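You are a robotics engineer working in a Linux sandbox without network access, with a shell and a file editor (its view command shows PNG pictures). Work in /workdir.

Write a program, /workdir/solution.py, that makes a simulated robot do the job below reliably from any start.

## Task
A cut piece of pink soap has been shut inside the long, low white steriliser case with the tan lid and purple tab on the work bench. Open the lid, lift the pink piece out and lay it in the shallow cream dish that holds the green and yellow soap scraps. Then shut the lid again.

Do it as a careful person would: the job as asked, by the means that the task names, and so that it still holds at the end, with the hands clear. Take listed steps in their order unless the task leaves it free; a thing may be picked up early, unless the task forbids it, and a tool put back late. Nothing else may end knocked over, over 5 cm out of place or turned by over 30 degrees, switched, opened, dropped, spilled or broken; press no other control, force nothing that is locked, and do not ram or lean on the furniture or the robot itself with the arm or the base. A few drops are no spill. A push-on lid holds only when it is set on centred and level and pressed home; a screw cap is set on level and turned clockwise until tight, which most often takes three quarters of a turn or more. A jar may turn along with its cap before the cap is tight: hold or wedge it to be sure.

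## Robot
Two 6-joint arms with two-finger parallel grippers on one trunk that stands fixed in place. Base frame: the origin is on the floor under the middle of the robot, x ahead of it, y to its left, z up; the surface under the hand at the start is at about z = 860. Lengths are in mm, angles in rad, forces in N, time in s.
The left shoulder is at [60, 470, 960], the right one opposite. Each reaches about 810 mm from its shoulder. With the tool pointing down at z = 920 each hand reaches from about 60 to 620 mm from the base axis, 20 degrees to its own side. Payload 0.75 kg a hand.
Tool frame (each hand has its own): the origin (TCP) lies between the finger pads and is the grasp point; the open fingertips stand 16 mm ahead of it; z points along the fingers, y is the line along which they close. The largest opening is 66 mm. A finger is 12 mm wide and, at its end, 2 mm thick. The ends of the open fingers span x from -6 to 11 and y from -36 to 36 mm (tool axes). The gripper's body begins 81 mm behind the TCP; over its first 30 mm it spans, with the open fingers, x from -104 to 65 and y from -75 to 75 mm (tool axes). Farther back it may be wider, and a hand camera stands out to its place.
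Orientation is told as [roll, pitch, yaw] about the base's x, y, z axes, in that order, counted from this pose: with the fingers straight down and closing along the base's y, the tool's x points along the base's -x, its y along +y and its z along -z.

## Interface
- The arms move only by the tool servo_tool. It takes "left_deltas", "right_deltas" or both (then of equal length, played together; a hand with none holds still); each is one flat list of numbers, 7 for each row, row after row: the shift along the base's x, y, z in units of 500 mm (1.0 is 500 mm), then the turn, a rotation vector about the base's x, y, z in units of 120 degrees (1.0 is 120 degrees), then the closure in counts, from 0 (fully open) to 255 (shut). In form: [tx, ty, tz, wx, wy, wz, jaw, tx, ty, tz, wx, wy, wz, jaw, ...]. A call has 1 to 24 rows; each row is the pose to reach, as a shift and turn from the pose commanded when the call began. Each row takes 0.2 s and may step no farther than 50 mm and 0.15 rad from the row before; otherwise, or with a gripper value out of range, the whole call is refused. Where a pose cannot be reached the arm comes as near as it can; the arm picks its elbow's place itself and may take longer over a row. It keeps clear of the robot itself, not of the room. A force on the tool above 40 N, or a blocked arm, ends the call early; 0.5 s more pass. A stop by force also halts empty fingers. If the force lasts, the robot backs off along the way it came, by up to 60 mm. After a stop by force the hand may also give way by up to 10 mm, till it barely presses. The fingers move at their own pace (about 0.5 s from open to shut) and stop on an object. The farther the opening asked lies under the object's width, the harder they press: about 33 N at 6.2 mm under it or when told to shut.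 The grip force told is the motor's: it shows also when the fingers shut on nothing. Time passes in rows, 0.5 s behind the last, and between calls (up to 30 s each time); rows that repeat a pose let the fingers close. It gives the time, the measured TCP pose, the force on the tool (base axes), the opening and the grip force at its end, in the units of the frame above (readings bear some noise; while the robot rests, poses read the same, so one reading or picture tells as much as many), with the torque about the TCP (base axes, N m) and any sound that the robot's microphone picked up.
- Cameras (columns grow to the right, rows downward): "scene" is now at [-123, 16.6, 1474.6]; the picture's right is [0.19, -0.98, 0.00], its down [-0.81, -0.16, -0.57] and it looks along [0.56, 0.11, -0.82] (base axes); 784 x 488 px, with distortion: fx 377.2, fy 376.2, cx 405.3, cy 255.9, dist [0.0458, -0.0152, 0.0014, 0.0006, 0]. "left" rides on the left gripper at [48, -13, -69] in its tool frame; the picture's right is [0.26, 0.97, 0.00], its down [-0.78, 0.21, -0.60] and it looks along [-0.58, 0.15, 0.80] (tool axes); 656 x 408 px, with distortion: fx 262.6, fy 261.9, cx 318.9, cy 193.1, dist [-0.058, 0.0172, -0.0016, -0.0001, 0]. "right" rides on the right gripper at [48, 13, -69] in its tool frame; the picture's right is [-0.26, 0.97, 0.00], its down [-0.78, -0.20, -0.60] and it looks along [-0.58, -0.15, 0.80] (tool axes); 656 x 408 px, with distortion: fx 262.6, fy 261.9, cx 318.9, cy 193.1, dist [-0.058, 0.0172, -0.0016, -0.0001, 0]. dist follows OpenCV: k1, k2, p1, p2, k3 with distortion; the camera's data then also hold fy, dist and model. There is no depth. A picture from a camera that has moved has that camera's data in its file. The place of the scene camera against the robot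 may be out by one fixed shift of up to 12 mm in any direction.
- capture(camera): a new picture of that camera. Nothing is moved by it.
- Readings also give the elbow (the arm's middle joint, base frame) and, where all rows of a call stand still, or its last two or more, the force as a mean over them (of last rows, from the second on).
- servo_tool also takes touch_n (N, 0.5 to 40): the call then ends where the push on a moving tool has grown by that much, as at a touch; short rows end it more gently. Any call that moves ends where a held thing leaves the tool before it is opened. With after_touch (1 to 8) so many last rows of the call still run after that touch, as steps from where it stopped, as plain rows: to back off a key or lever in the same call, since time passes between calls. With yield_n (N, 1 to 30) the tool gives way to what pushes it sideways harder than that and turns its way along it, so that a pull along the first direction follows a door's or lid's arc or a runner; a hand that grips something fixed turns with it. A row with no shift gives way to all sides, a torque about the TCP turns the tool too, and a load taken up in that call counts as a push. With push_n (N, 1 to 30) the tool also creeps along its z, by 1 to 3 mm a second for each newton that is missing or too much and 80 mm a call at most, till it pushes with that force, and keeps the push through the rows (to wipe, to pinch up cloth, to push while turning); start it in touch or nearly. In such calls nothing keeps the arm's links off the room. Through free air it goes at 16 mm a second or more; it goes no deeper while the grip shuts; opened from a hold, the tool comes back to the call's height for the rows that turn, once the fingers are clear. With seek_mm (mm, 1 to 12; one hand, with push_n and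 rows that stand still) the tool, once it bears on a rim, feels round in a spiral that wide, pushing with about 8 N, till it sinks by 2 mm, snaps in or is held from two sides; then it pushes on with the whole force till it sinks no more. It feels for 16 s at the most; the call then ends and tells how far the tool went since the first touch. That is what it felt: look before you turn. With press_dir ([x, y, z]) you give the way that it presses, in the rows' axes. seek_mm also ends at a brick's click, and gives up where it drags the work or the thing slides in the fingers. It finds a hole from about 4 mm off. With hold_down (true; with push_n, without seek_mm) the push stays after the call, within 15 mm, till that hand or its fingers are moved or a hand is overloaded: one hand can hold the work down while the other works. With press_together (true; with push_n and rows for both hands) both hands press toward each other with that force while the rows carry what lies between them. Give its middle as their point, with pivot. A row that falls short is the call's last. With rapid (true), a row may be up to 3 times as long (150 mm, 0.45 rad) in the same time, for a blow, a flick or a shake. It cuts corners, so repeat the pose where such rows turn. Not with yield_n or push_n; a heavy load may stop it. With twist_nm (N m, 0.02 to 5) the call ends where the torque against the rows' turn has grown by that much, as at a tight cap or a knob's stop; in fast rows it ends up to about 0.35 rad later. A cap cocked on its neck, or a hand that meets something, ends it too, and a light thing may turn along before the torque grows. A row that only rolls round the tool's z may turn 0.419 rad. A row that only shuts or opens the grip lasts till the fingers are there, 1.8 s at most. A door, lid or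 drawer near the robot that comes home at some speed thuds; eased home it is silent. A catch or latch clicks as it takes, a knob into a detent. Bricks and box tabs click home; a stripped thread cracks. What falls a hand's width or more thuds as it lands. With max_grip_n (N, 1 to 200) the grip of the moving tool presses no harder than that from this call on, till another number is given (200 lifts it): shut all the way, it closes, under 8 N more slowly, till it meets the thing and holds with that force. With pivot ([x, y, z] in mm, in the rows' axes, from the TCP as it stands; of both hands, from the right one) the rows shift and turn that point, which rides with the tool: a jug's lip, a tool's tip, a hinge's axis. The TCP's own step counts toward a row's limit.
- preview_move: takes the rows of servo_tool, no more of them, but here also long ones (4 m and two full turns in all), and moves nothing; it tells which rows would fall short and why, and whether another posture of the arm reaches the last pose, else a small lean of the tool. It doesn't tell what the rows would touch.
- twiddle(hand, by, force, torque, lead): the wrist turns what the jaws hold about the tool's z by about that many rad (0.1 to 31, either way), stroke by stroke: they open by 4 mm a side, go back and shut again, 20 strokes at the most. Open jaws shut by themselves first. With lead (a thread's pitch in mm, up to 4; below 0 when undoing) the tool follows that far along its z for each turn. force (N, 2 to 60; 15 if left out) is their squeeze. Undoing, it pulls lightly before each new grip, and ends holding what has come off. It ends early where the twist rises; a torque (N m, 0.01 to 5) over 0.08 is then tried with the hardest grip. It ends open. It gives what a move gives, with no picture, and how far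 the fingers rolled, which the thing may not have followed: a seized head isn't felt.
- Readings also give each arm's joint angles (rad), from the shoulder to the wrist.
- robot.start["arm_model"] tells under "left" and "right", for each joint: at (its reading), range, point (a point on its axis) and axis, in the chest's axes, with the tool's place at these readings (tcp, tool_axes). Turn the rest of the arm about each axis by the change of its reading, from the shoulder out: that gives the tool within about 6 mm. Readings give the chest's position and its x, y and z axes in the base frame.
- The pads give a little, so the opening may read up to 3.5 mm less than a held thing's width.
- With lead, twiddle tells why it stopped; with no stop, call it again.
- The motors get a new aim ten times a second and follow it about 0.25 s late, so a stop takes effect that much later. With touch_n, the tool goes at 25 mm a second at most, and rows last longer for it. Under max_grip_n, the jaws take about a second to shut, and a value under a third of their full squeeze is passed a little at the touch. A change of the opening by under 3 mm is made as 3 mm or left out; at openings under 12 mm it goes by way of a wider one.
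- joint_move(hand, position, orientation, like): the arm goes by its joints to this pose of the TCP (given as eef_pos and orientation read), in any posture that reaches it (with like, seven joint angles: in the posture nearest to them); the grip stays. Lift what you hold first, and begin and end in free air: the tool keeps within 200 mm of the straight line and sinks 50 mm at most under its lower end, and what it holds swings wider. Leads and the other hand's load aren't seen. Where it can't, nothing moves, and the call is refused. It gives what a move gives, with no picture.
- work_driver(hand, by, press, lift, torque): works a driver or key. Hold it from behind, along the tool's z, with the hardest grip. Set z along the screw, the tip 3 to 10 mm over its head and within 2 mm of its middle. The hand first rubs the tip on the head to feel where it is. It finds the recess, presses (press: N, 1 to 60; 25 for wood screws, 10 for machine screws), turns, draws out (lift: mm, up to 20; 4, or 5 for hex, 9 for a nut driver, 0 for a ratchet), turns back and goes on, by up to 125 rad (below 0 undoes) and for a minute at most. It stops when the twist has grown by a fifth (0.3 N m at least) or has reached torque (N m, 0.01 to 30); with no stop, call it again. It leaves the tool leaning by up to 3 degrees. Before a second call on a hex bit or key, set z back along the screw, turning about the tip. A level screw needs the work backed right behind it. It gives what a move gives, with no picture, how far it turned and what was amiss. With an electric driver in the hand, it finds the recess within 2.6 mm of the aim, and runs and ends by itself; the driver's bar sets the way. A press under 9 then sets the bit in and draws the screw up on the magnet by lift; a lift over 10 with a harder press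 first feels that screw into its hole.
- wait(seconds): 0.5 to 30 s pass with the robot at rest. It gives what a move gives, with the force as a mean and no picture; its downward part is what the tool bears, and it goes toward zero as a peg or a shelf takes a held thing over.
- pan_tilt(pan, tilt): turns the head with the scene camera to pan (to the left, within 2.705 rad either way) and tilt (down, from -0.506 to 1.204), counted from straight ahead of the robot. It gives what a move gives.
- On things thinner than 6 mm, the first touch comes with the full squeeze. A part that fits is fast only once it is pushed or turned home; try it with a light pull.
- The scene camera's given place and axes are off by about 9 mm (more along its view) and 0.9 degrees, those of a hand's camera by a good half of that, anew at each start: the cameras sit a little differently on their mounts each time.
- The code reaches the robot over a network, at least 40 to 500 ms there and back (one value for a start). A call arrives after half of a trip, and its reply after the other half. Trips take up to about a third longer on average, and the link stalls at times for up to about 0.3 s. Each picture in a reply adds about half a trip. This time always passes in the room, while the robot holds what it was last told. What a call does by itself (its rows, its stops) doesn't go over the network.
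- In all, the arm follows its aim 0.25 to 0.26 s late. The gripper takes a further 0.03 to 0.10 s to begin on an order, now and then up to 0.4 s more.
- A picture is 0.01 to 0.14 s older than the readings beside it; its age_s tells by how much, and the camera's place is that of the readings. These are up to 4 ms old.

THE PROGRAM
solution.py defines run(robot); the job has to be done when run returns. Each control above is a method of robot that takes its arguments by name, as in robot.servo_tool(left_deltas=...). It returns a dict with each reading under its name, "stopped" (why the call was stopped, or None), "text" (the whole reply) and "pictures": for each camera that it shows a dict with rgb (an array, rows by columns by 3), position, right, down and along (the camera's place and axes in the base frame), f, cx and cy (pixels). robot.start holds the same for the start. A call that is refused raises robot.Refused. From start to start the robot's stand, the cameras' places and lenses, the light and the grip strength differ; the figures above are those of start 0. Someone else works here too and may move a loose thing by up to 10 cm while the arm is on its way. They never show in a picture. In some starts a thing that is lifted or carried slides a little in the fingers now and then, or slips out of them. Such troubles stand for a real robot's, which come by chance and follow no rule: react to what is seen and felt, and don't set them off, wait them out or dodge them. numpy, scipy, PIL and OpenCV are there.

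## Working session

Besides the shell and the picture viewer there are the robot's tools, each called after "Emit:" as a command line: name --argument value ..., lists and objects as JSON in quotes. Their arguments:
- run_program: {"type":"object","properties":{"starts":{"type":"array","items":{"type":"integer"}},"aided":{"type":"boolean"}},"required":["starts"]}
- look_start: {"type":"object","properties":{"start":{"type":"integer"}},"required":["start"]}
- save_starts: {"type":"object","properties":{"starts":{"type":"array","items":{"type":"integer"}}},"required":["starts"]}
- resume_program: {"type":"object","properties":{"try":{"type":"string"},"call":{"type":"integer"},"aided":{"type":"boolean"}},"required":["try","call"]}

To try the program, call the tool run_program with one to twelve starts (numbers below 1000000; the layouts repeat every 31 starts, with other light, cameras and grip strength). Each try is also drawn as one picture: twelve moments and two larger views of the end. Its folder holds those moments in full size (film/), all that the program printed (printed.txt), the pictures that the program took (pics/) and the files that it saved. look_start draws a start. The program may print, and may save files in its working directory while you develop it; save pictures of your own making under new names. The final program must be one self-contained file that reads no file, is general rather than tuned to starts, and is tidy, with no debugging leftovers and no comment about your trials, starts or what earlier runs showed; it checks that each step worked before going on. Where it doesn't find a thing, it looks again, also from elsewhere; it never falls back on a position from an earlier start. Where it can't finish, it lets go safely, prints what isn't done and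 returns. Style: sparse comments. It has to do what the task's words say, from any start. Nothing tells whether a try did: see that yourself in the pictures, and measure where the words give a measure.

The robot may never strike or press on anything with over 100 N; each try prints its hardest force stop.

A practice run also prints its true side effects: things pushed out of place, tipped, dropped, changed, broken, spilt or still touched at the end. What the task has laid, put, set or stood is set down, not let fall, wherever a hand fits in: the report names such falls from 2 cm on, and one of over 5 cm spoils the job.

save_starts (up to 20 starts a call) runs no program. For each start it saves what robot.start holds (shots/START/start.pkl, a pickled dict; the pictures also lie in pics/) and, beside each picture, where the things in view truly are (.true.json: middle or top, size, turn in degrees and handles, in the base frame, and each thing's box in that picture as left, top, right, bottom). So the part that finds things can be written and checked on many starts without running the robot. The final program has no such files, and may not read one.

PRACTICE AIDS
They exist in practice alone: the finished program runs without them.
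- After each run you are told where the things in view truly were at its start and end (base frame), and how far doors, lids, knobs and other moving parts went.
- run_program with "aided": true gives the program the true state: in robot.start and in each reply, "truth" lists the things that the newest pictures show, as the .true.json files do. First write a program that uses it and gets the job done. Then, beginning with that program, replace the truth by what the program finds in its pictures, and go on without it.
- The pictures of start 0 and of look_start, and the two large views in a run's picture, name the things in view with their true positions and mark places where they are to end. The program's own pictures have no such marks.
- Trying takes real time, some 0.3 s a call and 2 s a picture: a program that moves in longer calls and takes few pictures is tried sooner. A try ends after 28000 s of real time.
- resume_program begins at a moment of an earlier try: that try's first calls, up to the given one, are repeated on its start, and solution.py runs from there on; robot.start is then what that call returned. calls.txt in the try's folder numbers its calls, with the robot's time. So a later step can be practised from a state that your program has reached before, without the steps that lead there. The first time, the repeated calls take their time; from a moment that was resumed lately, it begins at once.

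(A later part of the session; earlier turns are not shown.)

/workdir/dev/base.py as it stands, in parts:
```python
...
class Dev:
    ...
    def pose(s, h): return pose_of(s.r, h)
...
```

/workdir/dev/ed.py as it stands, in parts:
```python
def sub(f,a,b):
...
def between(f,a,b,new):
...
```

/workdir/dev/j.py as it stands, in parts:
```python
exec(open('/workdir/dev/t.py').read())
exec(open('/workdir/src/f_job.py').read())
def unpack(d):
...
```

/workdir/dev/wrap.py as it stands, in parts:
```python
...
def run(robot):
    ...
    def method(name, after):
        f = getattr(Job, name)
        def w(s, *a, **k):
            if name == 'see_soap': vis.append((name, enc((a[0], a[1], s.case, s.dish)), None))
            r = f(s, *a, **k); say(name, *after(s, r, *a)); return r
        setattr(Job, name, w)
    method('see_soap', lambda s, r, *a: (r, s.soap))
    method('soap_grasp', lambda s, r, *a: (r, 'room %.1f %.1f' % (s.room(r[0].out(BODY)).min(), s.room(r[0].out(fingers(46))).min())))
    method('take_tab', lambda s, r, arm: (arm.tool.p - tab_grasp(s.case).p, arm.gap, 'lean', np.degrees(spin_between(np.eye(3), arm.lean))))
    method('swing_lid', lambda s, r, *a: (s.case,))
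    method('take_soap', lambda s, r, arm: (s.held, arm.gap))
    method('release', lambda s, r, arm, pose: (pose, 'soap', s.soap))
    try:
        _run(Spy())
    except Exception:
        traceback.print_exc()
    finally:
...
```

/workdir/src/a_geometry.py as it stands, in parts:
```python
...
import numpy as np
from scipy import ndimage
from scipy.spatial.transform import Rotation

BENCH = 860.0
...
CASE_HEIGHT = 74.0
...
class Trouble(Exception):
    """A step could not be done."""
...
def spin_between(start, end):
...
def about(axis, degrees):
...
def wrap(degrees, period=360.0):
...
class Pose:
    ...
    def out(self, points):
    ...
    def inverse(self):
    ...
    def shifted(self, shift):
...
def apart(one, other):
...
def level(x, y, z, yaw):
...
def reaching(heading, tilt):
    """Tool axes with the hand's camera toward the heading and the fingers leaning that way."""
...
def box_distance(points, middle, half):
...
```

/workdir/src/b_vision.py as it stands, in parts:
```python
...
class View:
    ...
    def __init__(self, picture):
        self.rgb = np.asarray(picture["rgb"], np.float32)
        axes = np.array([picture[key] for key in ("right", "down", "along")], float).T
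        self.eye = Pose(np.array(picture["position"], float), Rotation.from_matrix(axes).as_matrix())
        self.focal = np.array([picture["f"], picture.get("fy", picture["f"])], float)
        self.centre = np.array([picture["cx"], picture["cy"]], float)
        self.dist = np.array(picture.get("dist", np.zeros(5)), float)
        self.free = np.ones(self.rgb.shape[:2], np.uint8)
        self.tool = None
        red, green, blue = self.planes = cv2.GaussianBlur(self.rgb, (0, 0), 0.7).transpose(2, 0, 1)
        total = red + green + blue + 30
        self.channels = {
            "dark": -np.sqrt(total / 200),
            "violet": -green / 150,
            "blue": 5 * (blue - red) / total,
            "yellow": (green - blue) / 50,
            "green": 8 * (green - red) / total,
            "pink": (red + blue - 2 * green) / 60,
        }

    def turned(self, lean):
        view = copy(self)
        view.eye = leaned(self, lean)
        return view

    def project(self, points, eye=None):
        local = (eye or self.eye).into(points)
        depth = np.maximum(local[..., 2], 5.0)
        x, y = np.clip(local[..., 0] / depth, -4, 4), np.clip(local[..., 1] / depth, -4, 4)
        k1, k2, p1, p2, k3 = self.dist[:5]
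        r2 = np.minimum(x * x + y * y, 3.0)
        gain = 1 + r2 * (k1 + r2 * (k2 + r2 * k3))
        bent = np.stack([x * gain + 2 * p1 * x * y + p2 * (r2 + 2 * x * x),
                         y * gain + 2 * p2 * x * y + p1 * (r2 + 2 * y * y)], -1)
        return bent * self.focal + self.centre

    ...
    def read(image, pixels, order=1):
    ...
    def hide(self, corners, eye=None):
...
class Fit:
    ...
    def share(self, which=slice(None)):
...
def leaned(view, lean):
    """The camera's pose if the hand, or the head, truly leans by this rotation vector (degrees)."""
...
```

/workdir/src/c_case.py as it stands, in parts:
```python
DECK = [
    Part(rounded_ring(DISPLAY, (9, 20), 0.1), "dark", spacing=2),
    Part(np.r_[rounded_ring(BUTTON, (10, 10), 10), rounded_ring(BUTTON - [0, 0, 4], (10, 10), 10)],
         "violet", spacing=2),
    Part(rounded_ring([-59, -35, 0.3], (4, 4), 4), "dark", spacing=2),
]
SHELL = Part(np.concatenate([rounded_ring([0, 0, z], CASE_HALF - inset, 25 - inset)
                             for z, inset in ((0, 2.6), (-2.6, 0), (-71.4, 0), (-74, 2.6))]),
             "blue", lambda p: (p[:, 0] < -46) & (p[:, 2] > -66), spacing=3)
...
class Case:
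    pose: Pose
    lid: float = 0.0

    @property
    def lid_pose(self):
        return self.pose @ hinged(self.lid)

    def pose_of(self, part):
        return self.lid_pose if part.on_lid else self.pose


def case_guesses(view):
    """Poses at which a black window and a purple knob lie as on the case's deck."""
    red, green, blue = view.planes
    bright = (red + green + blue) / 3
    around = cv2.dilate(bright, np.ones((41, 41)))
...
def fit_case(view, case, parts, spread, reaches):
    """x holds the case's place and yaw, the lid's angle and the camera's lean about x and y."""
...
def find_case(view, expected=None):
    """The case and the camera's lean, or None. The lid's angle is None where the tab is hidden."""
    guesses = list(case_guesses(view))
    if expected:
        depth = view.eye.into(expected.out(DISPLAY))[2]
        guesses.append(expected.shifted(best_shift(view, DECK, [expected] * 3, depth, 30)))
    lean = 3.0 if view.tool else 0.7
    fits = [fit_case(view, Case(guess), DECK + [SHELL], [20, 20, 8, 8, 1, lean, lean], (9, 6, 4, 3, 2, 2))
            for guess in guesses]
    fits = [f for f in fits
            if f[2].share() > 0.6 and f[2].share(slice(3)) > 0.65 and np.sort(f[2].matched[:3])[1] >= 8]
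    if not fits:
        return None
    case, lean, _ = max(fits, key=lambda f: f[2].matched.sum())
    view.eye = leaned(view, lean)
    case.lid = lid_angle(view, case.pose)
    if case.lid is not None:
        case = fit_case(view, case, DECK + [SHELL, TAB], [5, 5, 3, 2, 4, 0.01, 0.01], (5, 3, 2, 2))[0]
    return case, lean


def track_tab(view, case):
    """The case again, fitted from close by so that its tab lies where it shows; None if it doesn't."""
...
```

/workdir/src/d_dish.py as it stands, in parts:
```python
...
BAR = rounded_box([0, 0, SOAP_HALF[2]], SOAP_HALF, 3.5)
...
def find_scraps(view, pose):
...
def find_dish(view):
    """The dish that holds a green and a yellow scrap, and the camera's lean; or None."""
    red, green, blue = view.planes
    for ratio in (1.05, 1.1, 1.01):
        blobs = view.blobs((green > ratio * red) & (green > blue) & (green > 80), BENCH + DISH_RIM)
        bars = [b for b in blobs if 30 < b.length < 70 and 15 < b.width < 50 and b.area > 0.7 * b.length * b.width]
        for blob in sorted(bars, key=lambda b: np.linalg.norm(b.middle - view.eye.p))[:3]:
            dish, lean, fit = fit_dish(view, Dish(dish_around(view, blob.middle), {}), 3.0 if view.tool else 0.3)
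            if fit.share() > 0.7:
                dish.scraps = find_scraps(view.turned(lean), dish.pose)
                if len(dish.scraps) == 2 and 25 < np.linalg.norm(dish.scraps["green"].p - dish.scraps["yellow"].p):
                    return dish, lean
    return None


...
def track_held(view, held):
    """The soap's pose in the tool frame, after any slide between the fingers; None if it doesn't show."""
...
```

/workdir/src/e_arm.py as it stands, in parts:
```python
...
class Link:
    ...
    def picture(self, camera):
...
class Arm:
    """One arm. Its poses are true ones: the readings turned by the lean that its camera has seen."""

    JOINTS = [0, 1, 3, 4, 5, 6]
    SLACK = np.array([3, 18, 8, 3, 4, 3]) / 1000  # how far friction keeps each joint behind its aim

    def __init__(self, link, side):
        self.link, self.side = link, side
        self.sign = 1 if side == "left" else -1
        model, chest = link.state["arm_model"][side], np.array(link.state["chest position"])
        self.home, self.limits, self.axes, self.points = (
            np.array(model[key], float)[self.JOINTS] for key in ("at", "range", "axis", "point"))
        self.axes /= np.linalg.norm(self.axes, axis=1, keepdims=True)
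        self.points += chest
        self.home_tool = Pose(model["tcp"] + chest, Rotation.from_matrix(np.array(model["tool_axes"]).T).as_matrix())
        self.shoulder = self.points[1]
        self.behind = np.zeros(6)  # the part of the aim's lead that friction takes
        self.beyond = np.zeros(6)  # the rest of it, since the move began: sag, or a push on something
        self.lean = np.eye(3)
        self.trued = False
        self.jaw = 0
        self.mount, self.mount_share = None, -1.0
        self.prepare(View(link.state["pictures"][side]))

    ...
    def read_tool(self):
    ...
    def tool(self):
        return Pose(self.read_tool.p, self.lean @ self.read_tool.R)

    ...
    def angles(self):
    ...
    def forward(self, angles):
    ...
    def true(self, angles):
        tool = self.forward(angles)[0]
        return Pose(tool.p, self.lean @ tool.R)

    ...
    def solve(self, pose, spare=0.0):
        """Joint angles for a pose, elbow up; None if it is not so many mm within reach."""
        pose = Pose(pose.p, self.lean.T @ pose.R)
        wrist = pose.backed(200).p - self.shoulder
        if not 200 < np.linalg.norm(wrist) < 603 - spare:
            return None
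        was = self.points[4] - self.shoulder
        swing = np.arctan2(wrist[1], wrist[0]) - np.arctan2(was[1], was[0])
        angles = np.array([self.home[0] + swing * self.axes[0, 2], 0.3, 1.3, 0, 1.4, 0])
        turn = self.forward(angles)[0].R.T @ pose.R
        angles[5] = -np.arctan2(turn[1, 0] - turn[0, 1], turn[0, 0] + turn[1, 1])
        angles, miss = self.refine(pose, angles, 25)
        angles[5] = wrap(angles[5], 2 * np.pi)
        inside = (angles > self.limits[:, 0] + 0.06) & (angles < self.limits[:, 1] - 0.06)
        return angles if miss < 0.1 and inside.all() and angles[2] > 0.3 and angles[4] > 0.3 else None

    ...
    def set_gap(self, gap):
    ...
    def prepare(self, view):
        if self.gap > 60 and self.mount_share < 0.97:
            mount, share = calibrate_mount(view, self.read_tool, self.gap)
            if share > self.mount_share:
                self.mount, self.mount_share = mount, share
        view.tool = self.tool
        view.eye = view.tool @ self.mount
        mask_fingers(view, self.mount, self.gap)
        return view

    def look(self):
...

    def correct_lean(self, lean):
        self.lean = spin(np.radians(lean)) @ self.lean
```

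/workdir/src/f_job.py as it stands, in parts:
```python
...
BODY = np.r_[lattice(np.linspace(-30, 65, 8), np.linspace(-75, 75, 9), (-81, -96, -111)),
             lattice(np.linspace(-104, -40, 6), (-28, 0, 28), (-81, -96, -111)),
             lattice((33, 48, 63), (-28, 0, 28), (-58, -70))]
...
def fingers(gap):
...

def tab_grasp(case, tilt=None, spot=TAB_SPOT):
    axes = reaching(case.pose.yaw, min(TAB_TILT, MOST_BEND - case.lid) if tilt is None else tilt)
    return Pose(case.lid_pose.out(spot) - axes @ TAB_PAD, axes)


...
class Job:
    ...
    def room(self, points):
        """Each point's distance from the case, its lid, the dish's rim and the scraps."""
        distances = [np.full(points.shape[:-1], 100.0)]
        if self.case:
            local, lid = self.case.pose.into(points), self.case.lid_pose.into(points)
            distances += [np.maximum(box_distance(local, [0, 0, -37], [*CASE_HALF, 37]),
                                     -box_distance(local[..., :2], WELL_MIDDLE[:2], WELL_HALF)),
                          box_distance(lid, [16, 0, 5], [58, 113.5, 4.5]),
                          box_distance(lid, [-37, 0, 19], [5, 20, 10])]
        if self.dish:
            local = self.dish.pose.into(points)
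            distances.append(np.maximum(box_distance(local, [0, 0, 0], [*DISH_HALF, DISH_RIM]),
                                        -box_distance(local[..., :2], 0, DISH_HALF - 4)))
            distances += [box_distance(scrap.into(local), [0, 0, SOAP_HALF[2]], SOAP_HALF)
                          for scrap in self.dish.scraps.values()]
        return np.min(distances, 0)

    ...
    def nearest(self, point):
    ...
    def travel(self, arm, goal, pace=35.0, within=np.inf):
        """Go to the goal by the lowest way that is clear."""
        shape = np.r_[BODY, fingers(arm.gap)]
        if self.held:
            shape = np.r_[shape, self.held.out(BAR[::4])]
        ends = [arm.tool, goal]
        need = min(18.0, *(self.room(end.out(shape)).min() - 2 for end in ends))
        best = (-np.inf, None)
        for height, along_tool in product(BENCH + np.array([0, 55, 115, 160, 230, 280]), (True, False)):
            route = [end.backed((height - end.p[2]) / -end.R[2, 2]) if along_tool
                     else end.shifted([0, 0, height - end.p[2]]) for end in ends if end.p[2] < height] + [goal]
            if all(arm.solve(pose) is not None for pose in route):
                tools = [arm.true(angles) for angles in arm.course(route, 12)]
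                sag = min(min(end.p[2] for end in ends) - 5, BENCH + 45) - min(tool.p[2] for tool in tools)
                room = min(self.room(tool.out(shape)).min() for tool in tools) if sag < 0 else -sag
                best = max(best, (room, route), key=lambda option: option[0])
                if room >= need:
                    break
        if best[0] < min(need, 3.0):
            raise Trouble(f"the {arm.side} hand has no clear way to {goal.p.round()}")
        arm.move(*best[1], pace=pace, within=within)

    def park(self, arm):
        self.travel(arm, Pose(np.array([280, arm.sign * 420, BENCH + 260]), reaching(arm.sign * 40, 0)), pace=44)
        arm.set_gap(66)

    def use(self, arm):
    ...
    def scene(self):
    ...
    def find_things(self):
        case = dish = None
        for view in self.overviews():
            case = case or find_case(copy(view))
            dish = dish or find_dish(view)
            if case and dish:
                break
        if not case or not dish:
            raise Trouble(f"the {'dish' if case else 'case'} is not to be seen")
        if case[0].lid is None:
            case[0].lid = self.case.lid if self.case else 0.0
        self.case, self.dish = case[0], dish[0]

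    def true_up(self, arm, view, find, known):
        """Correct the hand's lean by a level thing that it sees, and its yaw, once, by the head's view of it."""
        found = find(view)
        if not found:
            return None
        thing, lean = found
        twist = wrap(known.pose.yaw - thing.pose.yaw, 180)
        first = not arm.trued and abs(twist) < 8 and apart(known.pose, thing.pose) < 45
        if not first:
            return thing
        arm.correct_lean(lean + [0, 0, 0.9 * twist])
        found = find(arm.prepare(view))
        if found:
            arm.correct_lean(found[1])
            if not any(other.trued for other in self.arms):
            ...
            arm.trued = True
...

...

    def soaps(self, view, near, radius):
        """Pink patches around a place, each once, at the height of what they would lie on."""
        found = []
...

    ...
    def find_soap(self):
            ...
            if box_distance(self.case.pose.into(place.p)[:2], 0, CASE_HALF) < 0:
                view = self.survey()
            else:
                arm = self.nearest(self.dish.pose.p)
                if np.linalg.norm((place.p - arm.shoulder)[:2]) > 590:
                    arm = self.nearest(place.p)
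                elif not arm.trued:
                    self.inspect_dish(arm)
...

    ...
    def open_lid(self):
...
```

```bash
cd /workdir; python3 - <<'EOF'
exec(open('/workdir/dev/ed.py').read())
sub('a_geometry.py','from scipy import ndimage\n','from scipy import ndimage\nfrom scipy.optimize import least_squares\n')
sub('b_vision.py','''        self.tool = None
''','''        self.tool = None
        self.doubt = 0.7  # how far the camera may lean from its given axes
''')
between('b_vision.py','    def turned','    def project','')
sub('c_case.py','''    lid: float = 0.0

''','''    lid: float = 0.0

    LANDMARK = (-59, -10, 0)
    HEIGHT = BENCH + CASE_HEIGHT
    STATIONS = ((-120, 60, 165, 20), (-120, -60, 110, 35), (-120, 0, 75, 38), (35, 0, 110, 35), (0, 60, 210, 38))

    @property
    def heading(self):
        return self.pose.yaw

    def find(self, view):
        return find_case(view, self.pose)

''')
sub('c_case.py','"""The case and the camera\'s lean, or None. The lid\'s angle is None where the tab is hidden."""','"""The case, or None; the view is levelled by it. The lid\'s angle is None where the tab is hidden."""')
sub('c_case.py','''    lean = 3.0 if view.tool else 0.7
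    fits = [fit_case(view, Case(guess), DECK + [SHELL], [20, 20, 8, 8, 1, lean, lean], (9, 6, 4, 3, 2, 2))
            for guess in guesses]''','''    spread = [20, 20, 8, 8, 1, view.doubt, view.doubt]
    fits = [fit_case(view, Case(guess), DECK + [SHELL], spread, (9, 6, 4, 3, 2, 2)) for guess in guesses]''')
sub('c_case.py','''    return case, lean


def track_tab''','''    return case


def track_tab''')
sub('d_dish.py','''    @property
    def parts(self):''','''    LANDMARK = (0, 0, 10)
    HEIGHT = BENCH + 10
    STATIONS = ((-100, -60, 220, 30), (-60, 60, 200, 28), (-60, -60, 130, 28), (-20, -40, 150, 10), (-20, 0, 200, 12))
    heading = 0.0

    @staticmethod
    def find(view):
        return find_dish(view)

    @property
    def parts(self):''')
sub('d_dish.py','"""The dish that holds a green and a yellow scrap, and the camera\'s lean; or None."""','"""The dish that holds a green and a yellow scrap, or None; the view is levelled by it."""')
sub('d_dish.py','''{}), 3.0 if view.tool else 0.3)
            if fit.share() > 0.7:
                dish.scraps = find_scraps(view.turned(lean), dish.pose)
                if len(dish.scraps) == 2 and 25 < np.linalg.norm(dish.scraps["green"].p - dish.scraps["yellow"].p):
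                    return dish, lean''','''{}), view.doubt)
            if fit.share() > 0.7:
                levelled = copy(view)
                levelled.eye = leaned(view, lean)
                dish.scraps = find_scraps(levelled, dish.pose)
                if len(dish.scraps) == 2 and apart(*dish.scraps.values()) > 25:
                    view.eye = levelled.eye
                    return dish''')
sub('e_arm.py','"""One arm. Its poses are true ones: the readings turned by the lean that its camera has seen."""','"""One arm. Joint angles are as read; poses are true ones, once its camera has shown the joints\' offsets."""')
sub('e_arm.py','''        self.lean = np.eye(3)
        self.trued = False
''','''        self.offsets = np.zeros(6)
        self.calibrated = False
''')
sub('e_arm.py','return Pose(self.read_tool.p, self.lean @ self.read_tool.R)','return self.true(self.angles)')
sub('e_arm.py','''        tool = self.forward(angles)[0]
        return Pose(tool.p, self.lean @ tool.R)''','''        return self.forward(angles + self.offsets)[0]''')
sub('e_arm.py','''        pose = Pose(pose.p, self.lean.T @ pose.R)
''','')
sub('e_arm.py','''        angles[5] = wrap(angles[5], 2 * np.pi)
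''','''        angles -= self.offsets
        angles[5] = wrap(angles[5], 2 * np.pi)
''')
sub('e_arm.py','''        view.tool = self.tool
''','''        view.tool, view.doubt = self.tool, 0.4 if self.calibrated else 3.0
''')
between('e_arm.py','    def correct_lean',None,'''    def calibrate(self, sightings, height):
        """Find the offsets at which a level thing at this height keeps its pose in (angles, pose in hand) pairs."""
        slope = np.linalg.inv(self.forward(sightings[0][0])[1]) * np.repeat([4, 200 * np.radians(3)], 3)

        def misses(error):
            poses = [self.forward(angles + slope @ error)[0] @ seen for angles, seen in sightings]
            places = np.array([pose.p for pose in poses])
            return np.r_[np.diff(places, axis=0).ravel() / 1.3, wrap(np.diff([pose.yaw for pose in poses]), 180) / 0.8,
                         np.degrees([pose.R[:2, 2] for pose in poses]).ravel() / 1.8, (places[0, 2] - height) / 3, error]

        self.offsets = slope @ least_squares(misses, np.zeros(6), loss="cauchy", f_scale=3).x
        self.calibrated = True
''')
sub('f_job.py','box_distance(lid, [16, 0, 5], [58, 113.5, 4.5])','box_distance(lid, [16, 0, 9.5], [58, 113.5, 9])')
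sub('f_job.py','''def tab_grasp''','''def hand(gap):
    return np.r_[BODY, fingers(gap)]


def tab_grasp''')
sub('f_job.py','shape = np.r_[BODY, fingers(arm.gap)]','shape = hand(arm.gap)')
sub('f_job.py','''pace=44)
        arm.set_gap(66)''','''pace=44)
        if not self.held:
            arm.set_gap(66)''')
sub('f_job.py','''        if case[0].lid is None:
            case[0].lid = self.case.lid if self.case else 0.0
        self.case, self.dish = case[0], dish[0]
''','''        if case.lid is None:
            case.lid = self.case.lid if self.case else 0.0
        self.case, self.dish = case, dish
''')
between('f_job.py','    def true_up','    def soaps','''    def look_from(self, arm, pose):
        """A picture from this pose of the hand, or None if there is no getting there."""
        if arm.solve(pose, 6) is None or self.room(pose.out(hand(66))).min() < 20:
            return None
        self.use(arm)
        if apart(arm.tool, pose) > 15 or np.linalg.norm(spin_between(arm.tool.R, pose.R)) > 0.08:
            self.travel(arm, pose)
        if not self.held:
            arm.set_gap(66)
        return self.look_past_soap(arm)

    def look_past_soap(self, arm):
        view = arm.look()
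        if self.held:
            self.held = track_held(view, self.held) or self.held
            view.hide((arm.tool @ self.held).out(BAR))
        return view

    def sight(self, arm, thing, station):
        """The picture from a station (offset and tilt) by a thing, and the thing as it shows there."""
        *offset, tilt = station
        view = self.look_from(arm, Pose(thing.pose.p + about("z", thing.heading) @ offset, reaching(thing.heading, tilt)))
        return view, view and thing.find(view)

    def calibrate(self, arm, thing):
        sightings = []
        for station in thing.STATIONS:
            view, found = self.sight(arm, thing, station)
            if found:
                thing.pose = found.pose
                sightings.append((arm.angles, arm.mount @ view.eye.inverse() @ found.pose @ level(*thing.LANDMARK, 0)))
        if len(sightings) >= 3:
            arm.calibrate(sightings, thing.HEIGHT)

    def survey(self):
        """Look down on the case with the hand that works it, and give that picture."""
        for station in ((35, 0, 165, 35), (35, 0, 165, 35), (0, 0, 165, 35), (0, 0, 165, 45), (-40, 0, 165, 45)):
            arm, before = self.nearest(self.case.pose.p), self.case.pose
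            fresh = not any(other.calibrated for other in self.arms)
            if not arm.calibrated:
                self.calibrate(arm, self.case)
            view, case = self.sight(arm, self.case, station) if arm.calibrated else (None, None)
            if case and fresh and apart(case.pose, before) < 35:
                self.scene_shift = case.pose.p - before.p
                self.dish.pose = self.dish.pose.shifted(self.scene_shift)
            if case and case.lid is not None:
                near, self.case = apart(case.pose, self.case.pose) < 40, Case(case.pose, case.lid if case.lid > 6 else 0.0)
                if near:
                    return view
            else:
                self.find_things()
        raise Trouble("the hand's camera does not show the case")

    def hover(self, arm, point):
        """A picture of this place from above, or None if it is out of reach."""
        for height, heading, tilt in product((140, 200, 250), (0, 45, -45), (10, 25, 40)):
            view = self.look_from(arm, Pose(np.r_[point[:2], BENCH + height], reaching(heading, tilt)))
            if view:
                return view
        return None

    def inspect_dish(self, arm):
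        for station in ((-20, -30, 150, 10), (-60, -60, 140, 30), (-60, 0, 200, 25)):
            if not arm.calibrated:
                self.calibrate(arm, self.dish)
            _, dish = self.sight(arm, self.dish, station)
            if dish:
                self.dish = dish
                return
            dish = find_dish(self.scene())
            if dish:
                self.dish = dish
            elif not self.held:
                self.find_things()
        raise Trouble("the hand's camera does not show the dish")

''')
sub('f_job.py','''                view = self.survey()
            else:''','''                view = self.survey()
                if self.case.lid < 76:
                    self.open_lid()
                    view = self.survey()
            else:''')
sub('f_job.py','elif not arm.trued:','elif not arm.calibrated:')
s=open('/workdir/dev/wrap.py').read()
s=s.replace("(arm.tool.p - tab_grasp(s.case).p, arm.gap, 'lean', np.degrees(spin_between(np.eye(3), arm.lean))))","(arm.tool.p - tab_grasp(s.case).p, arm.gap))\n    method('calibrate', lambda s, r, arm, thing: (arm.side, np.degrees(arm.offsets), 'shift', arm.tool.p - arm.read_tool.p, 'lean', np.degrees(spin_between(arm.read_tool.R, arm.tool.R))))")
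open('/workdir/dev/wrap.py','w').write(s)
EOF
dev/build.sh dev
```

```text
1373 solution.py
```

Emit:
run_program --starts '[2,1,4,5]' --aided true

```text
start 2: the program ran to its end; ended at 166 s after 92 calls; force stops 0; side effects: none; picture: runs/013_start2/film.png
truly, at the start (base frame, mm): uv steriliser lid middle [480.0, 100.0, 939.0], turned to -0.0 degrees (shut 0.0, open 105.0); soap scrap dish middle [420.0, -170.0, 867.0], turned 90.0 degrees; uv steriliser start button middle [407.0, 25.0, 934.0], slid to -0.0 (shut 0.0, open 3.0); uv steriliser box middle [466.0, 100.0, 897.0], turned -90.0 degrees; soap scrap middle [420.0, -170.0, 868.0], turned -93.0 degrees; soap scrap middle [417.0, -220.0, 868.0], turned -85.0 degrees; uv steriliser box cord middle [580.0, 75.0, 877.0]; rechargeable battery middle [620.0, -100.0, 870.0], turned -177.0 degrees; rechargeable battery middle [620.0, -55.0, 870.0], turned -174.0 degrees; rechargeable battery middle [620.0, -145.0, 870.0], turned -180.0 degrees; battery tray middle [620.0, -100.0, 868.0], turned -90.0 degrees
truly, at the end (base frame, mm): uv steriliser lid middle [480.0, 101.0, 939.0], turned to -0.0 degrees (shut 0.0, open 105.0); soap scrap middle [421.0, -128.0, 868.0], turned 90.0 degrees; soap scrap dish middle [419.0, -172.0, 867.0], turned 90.0 degrees; soap scrap middle [416.0, -221.0, 868.0], turned -85.0 degrees; soap scrap middle [419.0, -171.0, 868.0], turned -93.0 degrees; spent battery box middle [600.0, -440.0, 882.0], turned -94.0 degrees; nine-volt battery middle [600.0, 460.0, 868.0], turned -100.0 degrees; battery middle [590.0, -255.0, 867.0], turned 95.0 degrees; uv steriliser box middle [466.0, 101.0, 897.0], turned -90.0 degrees; reading glasses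 middle [600.0, 300.0, 868.0], turned 98.0 degrees
truly, parts that move: uv steriliser lid turns from 0 (shut) to 105 (open) degrees: -0 at the start, -0 to 80.5 on the way, -0 at the end; uv steriliser start button slides from 0 (shut) to 3 (open) mm: -0 at the start, -0 to -0 on the way, -0 at the end; smoke detector test button slides from 0 (shut) to 3 (open) mm: -0 at the start, -0 to -0 on the way, -0 at the end; ultrasonic cleaner start button slides from 0 (shut) to 3 (open) mm: -0 at the start, -0 to -0 on the way, -0 at the end; bench inner left top drawer slides from 0 (shut) to 347 (open) mm: 0 at the start, 0 to 0 on the way, 0 at the end; bench inner right top drawer slides from 0 (shut) to 347 (open) mm: 0 at the start, 0 to 0 on the way, 0 at the end; battery test button slides from 0 (shut) to 3 (open) mm: -0 at the start, -0 to -0 on the way, -0 at the end; bench inner left second drawer slides from 0 (shut) to 347 (open) mm: 0 at the start, 0 to 0 on the way, 0 at the end
While trying to shut the lid: the fingers missed the tab

start 1: the program ran to its end; ended at 186 s after 95 calls; force stops 0; side effects: none; picture: runs/013_start1/film.png
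truly, at the start (base frame, mm): uv steriliser lid middle [430.0, 50.0, 939.0], turned to -0.0 degrees (shut 0.0, open 105.0); soap scrap dish middle [370.0, -220.0, 867.0], turned 90.0 degrees; uv steriliser start button middle [357.0, -25.0, 934.0], slid to -0.0 (shut 0.0, open 3.0); uv steriliser box middle [416.0, 50.0, 897.0], turned -90.0 degrees; soap scrap middle [370.0, -220.0, 868.0], turned -93.0 degrees; soap scrap middle [367.0, -270.0, 868.0], turned -85.0 degrees; uv steriliser box cord middle [530.0, 25.0, 877.0]; rechargeable battery middle [570.0, -150.0, 870.0], turned -177.0 degrees; rechargeable battery middle [570.0, -105.0, 870.0], turned -174.0 degrees; reading glasses middle [550.0, 250.0, 868.0], turned 98.0 degrees; battery tray middle [570.0, -150.0, 868.0], turned -90.0 degrees; rechargeable battery middle [570.0, -195.0, 870.0], turned -180.0 degrees; battery middle [540.0, -305.0, 867.0], turned 95.0 degrees; link bracelet middle [610.0, 115.0, 865.0], turned 90.0 degrees
truly, at the end (base frame, mm): uv steriliser lid middle [429.0, 54.0, 939.0], turned to -0.0 degrees (shut 0.0, open 105.0); soap scrap middle [374.0, -180.0, 868.0], turned 90.0 degrees; soap scrap dish middle [370.0, -224.0, 867.0], turned 90.0 degrees; soap scrap middle [367.0, -271.0, 868.0], turned -85.0 degrees; soap scrap middle [370.0, -221.0, 868.0], turned -93.0 degrees; nine-volt battery middle [550.0, 410.0, 868.0], turned -100.0 degrees; spent battery box middle [550.0, -490.0, 882.0], turned -94.0 degrees; smoke detector test button middle [559.0, 559.0, 896.0], slid to -0.0 (shut 0.0, open 3.0); battery middle [540.0, -305.0, 867.0], turned 95.0 degrees; reading glasses middle [550.0, 250.0, 868.0], turned 98.0 degrees; smoke detector middle [588.0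, 554.0, 878.0], turned -100.0 degrees; smoke detector battery flap middle [608.0, 550.0, 899.0], turned to -0.0 degrees (shut 0.0, open 110.0); ultrasonic cleaner start button middle [675.0, 252.0, 980.0], slid to -0.0 (shut 0.0, open 3.0); uv steriliser box middle [416.0, 55.0, 897.0], turned -91.0 degrees
truly, parts that move: uv steriliser lid turns from 0 (shut) to 105 (open) degrees: -0 at the start, -0 to 81.6 on the way, -0 at the end; uv steriliser start button slides from 0 (shut) to 3 (open) mm: -0 at the start, -0 to -0 on the way, -0 at the end; smoke detector test button slides from 0 (shut) to 3 (open) mm: -0 at the start, -0 to -0 on the way, -0 at the end; smoke detector battery flap turns from 0 (shut) to 110 (open) degrees: -0 at the start, -0 to -0 on the way, -0 at the end; bench inner right top drawer slides from 0 (shut) to 347 (open) mm: 0 at the start, 0 to 0 on the way, 0 at the end; ultrasonic cleaner start button slides from 0 (shut) to 3 (open) mm: -0 at the start, -0 to -0 on the way, -0 at the end; bench inner left top drawer slides from 0 (shut) to 347 (open) mm: 0 at the start, 0 to 0 on the way, 0 at the end; battery test button slides from 0 (shut) to 3 (open) mm: -0 at the start, -0 to -0 on the way, -0 at the end

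start 4: the program ran to its end; ended at 203 s after 93 calls; force stops 0; side effects: none; picture: runs/013_start4/film.png
truly, at the start (base frame, mm): uv steriliser lid middle [430.0, 50.0, 939.0], turned to -0.0 degrees (shut 0.0, open 105.0); soap scrap dish middle [370.0, -220.0, 867.0], turned 90.0 degrees; uv steriliser start button middle [357.0, -25.0, 934.0], slid to -0.0 (shut 0.0, open 3.0); uv steriliser box middle [416.0, 50.0, 897.0], turned -90.0 degrees; soap scrap middle [370.0, -220.0, 868.0], turned -93.0 degrees; soap scrap middle [367.0, -270.0, 868.0], turned -85.0 degrees; uv steriliser box cord middle [530.0, 25.0, 877.0]; rechargeable battery middle [570.0, -105.0, 870.0], turned -174.0 degrees; rechargeable battery middle [570.0, -150.0, 870.0], turned -177.0 degrees; battery tray middle [570.0, -150.0, 868.0], turned -90.0 degrees; rechargeable battery middle [570.0, -195.0, 870.0], turned -180.0 degrees; reading glasses middle [550.0, 250.0, 868.0], turned 98.0 degrees; battery middle [540.0, -305.0, 867.0], turned 95.0 degrees; link bracelet middle [610.0, 115.0, 865.0], turned 90.0 degrees
truly, at the end (base frame, mm): uv steriliser lid middle [419.0, 52.0, 939.0], turned to -0.0 degrees (shut 0.0, open 105.0); soap scrap middle [373.0, -173.0, 868.0], turned 90.0 degrees; soap scrap dish middle [370.0, -220.0, 867.0], turned 90.0 degrees; soap scrap middle [367.0, -270.0, 868.0], turned -85.0 degrees; soap scrap middle [370.0, -220.0, 868.0], turned -93.0 degrees; nine-volt battery middle [550.0, 410.0, 868.0], turned -100.0 degrees; spent battery box middle [550.0, -490.0, 882.0], turned -94.0 degrees; battery middle [540.0, -305.0, 867.0], turned 95.0 degrees; smoke detector test button middle [559.0, 559.0, 896.0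], slid to -0.0 (shut 0.0, open 3.0); reading glasses middle [550.0, 250.0, 868.0], turned 98.0 degrees; smoke detector middle [588.0, 554.0, 878.0], turned -100.0 degrees; smoke detector battery flap middle [608.0, 550.0, 899.0], turned to -0.0 degrees (shut 0.0, open 110.0); uv steriliser start button middle [344.0, -20.0, 934.0], slid to -0.0 (shut 0.0, open 3.0); rechargeable battery middle [570.0, -195.0, 870.0], turned -180.0 degrees
truly, parts that move: uv steriliser lid turns from 0 (shut) to 105 (open) degrees: -0 at the start, -0 to 79.4 on the way, -0 at the end; uv steriliser start button slides from 0 (shut) to 3 (open) mm: -0 at the start, -0 to -0 on the way, -0 at the end; smoke detector test button slides from 0 (shut) to 3 (open) mm: -0 at the start, -0 to -0 on the way, -0 at the end; smoke detector battery flap turns from 0 (shut) to 110 (open) degrees: -0 at the start, -0 to -0 on the way, -0 at the end; bench inner right top drawer slides from 0 (shut) to 347 (open) mm: 0 at the start, 0 to 0 on the way, 0 at the end; ultrasonic cleaner start button slides from 0 (shut) to 3 (open) mm: -0 at the start, -0 to -0 on the way, -0 at the end; bench inner left top drawer slides from 0 (shut) to 347 (open) mm: 0 at the start, 0 to 0 on the way, 0 at the end; battery test button slides from 0 (shut) to 3 (open) mm: -0 at the start, -0 to -0 on the way, -0 at the end

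start 5: the program ran to its end; ended at 182 s after 93 calls; force stops 0; side effects: none; picture: runs/013_start5/film.png
truly, at the start (base frame, mm): uv steriliser lid middle [480.0, 100.0, 939.0], turned to -0.0 degrees (shut 0.0, open 105.0); soap scrap dish middle [420.0, -170.0, 867.0], turned 90.0 degrees; uv steriliser start button middle [407.0, 25.0, 934.0], slid to -0.0 (shut 0.0, open 3.0); soap scrap middle [420.0, -170.0, 868.0], turned -93.0 degrees; uv steriliser box middle [466.0, 100.0, 897.0], turned -90.0 degrees; soap scrap middle [417.0, -220.0, 868.0], turned -85.0 degrees; uv steriliser box cord middle [580.0, 75.0, 877.0]
truly, at the end (base frame, mm): uv steriliser lid middle [468.0, 103.0, 939.0], turned to -0.0 degrees (shut 0.0, open 105.0); soap scrap middle [423.0, -123.0, 868.0], turned 90.0 degrees; soap scrap dish middle [420.0, -168.0, 867.0], turned 90.0 degrees; soap scrap middle [417.0, -219.0, 868.0], turned -85.0 degrees; soap scrap middle [420.0, -169.0, 868.0], turned -93.0 degrees; spent battery box middle [600.0, -440.0, 882.0], turned -94.0 degrees; nine-volt battery middle [600.0, 460.0, 868.0], turned -100.0 degrees; uv steriliser box middle [455.0, 103.0, 897.0], turned -92.0 degrees; reading glasses middle [600.0, 300.0, 868.0], turned 98.0 degrees; battery middle [590.0, -255.0, 867.0], turned 95.0 degrees
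truly, parts that move: uv steriliser lid turns from 0 (shut) to 105 (open) degrees: -0 at the start, -0 to 80.4 on the way, -0 at the end; uv steriliser start button slides from 0 (shut) to 3 (open) mm: -0 at the start, -0 to -0 on the way, -0 at the end; smoke detector test button slides from 0 (shut) to 3 (open) mm: -0 at the start, -0 to -0 on the way, -0 at the end; bench inner left top drawer slides from 0 (shut) to 347 (open) mm: 0 at the start, 0 to 0 on the way, 0 at the end; ultrasonic cleaner start button slides from 0 (shut) to 3 (open) mm: -0 at the start, -0 to -0 on the way, -0 at the end; bench inner left second drawer slides from 0 (shut) to 347 (open) mm: 0 at the start, 0 to 0 on the way, 0 at the end; bench inner right top drawer slides from 0 (shut) to 347 (open) mm: 0 at the start, 0 to 0 on the way, 0 at the end; battery test button slides from 0 (shut) to 3 (open) mm: -0 at the start, -0 to -0 on the way, -0 at the end
```

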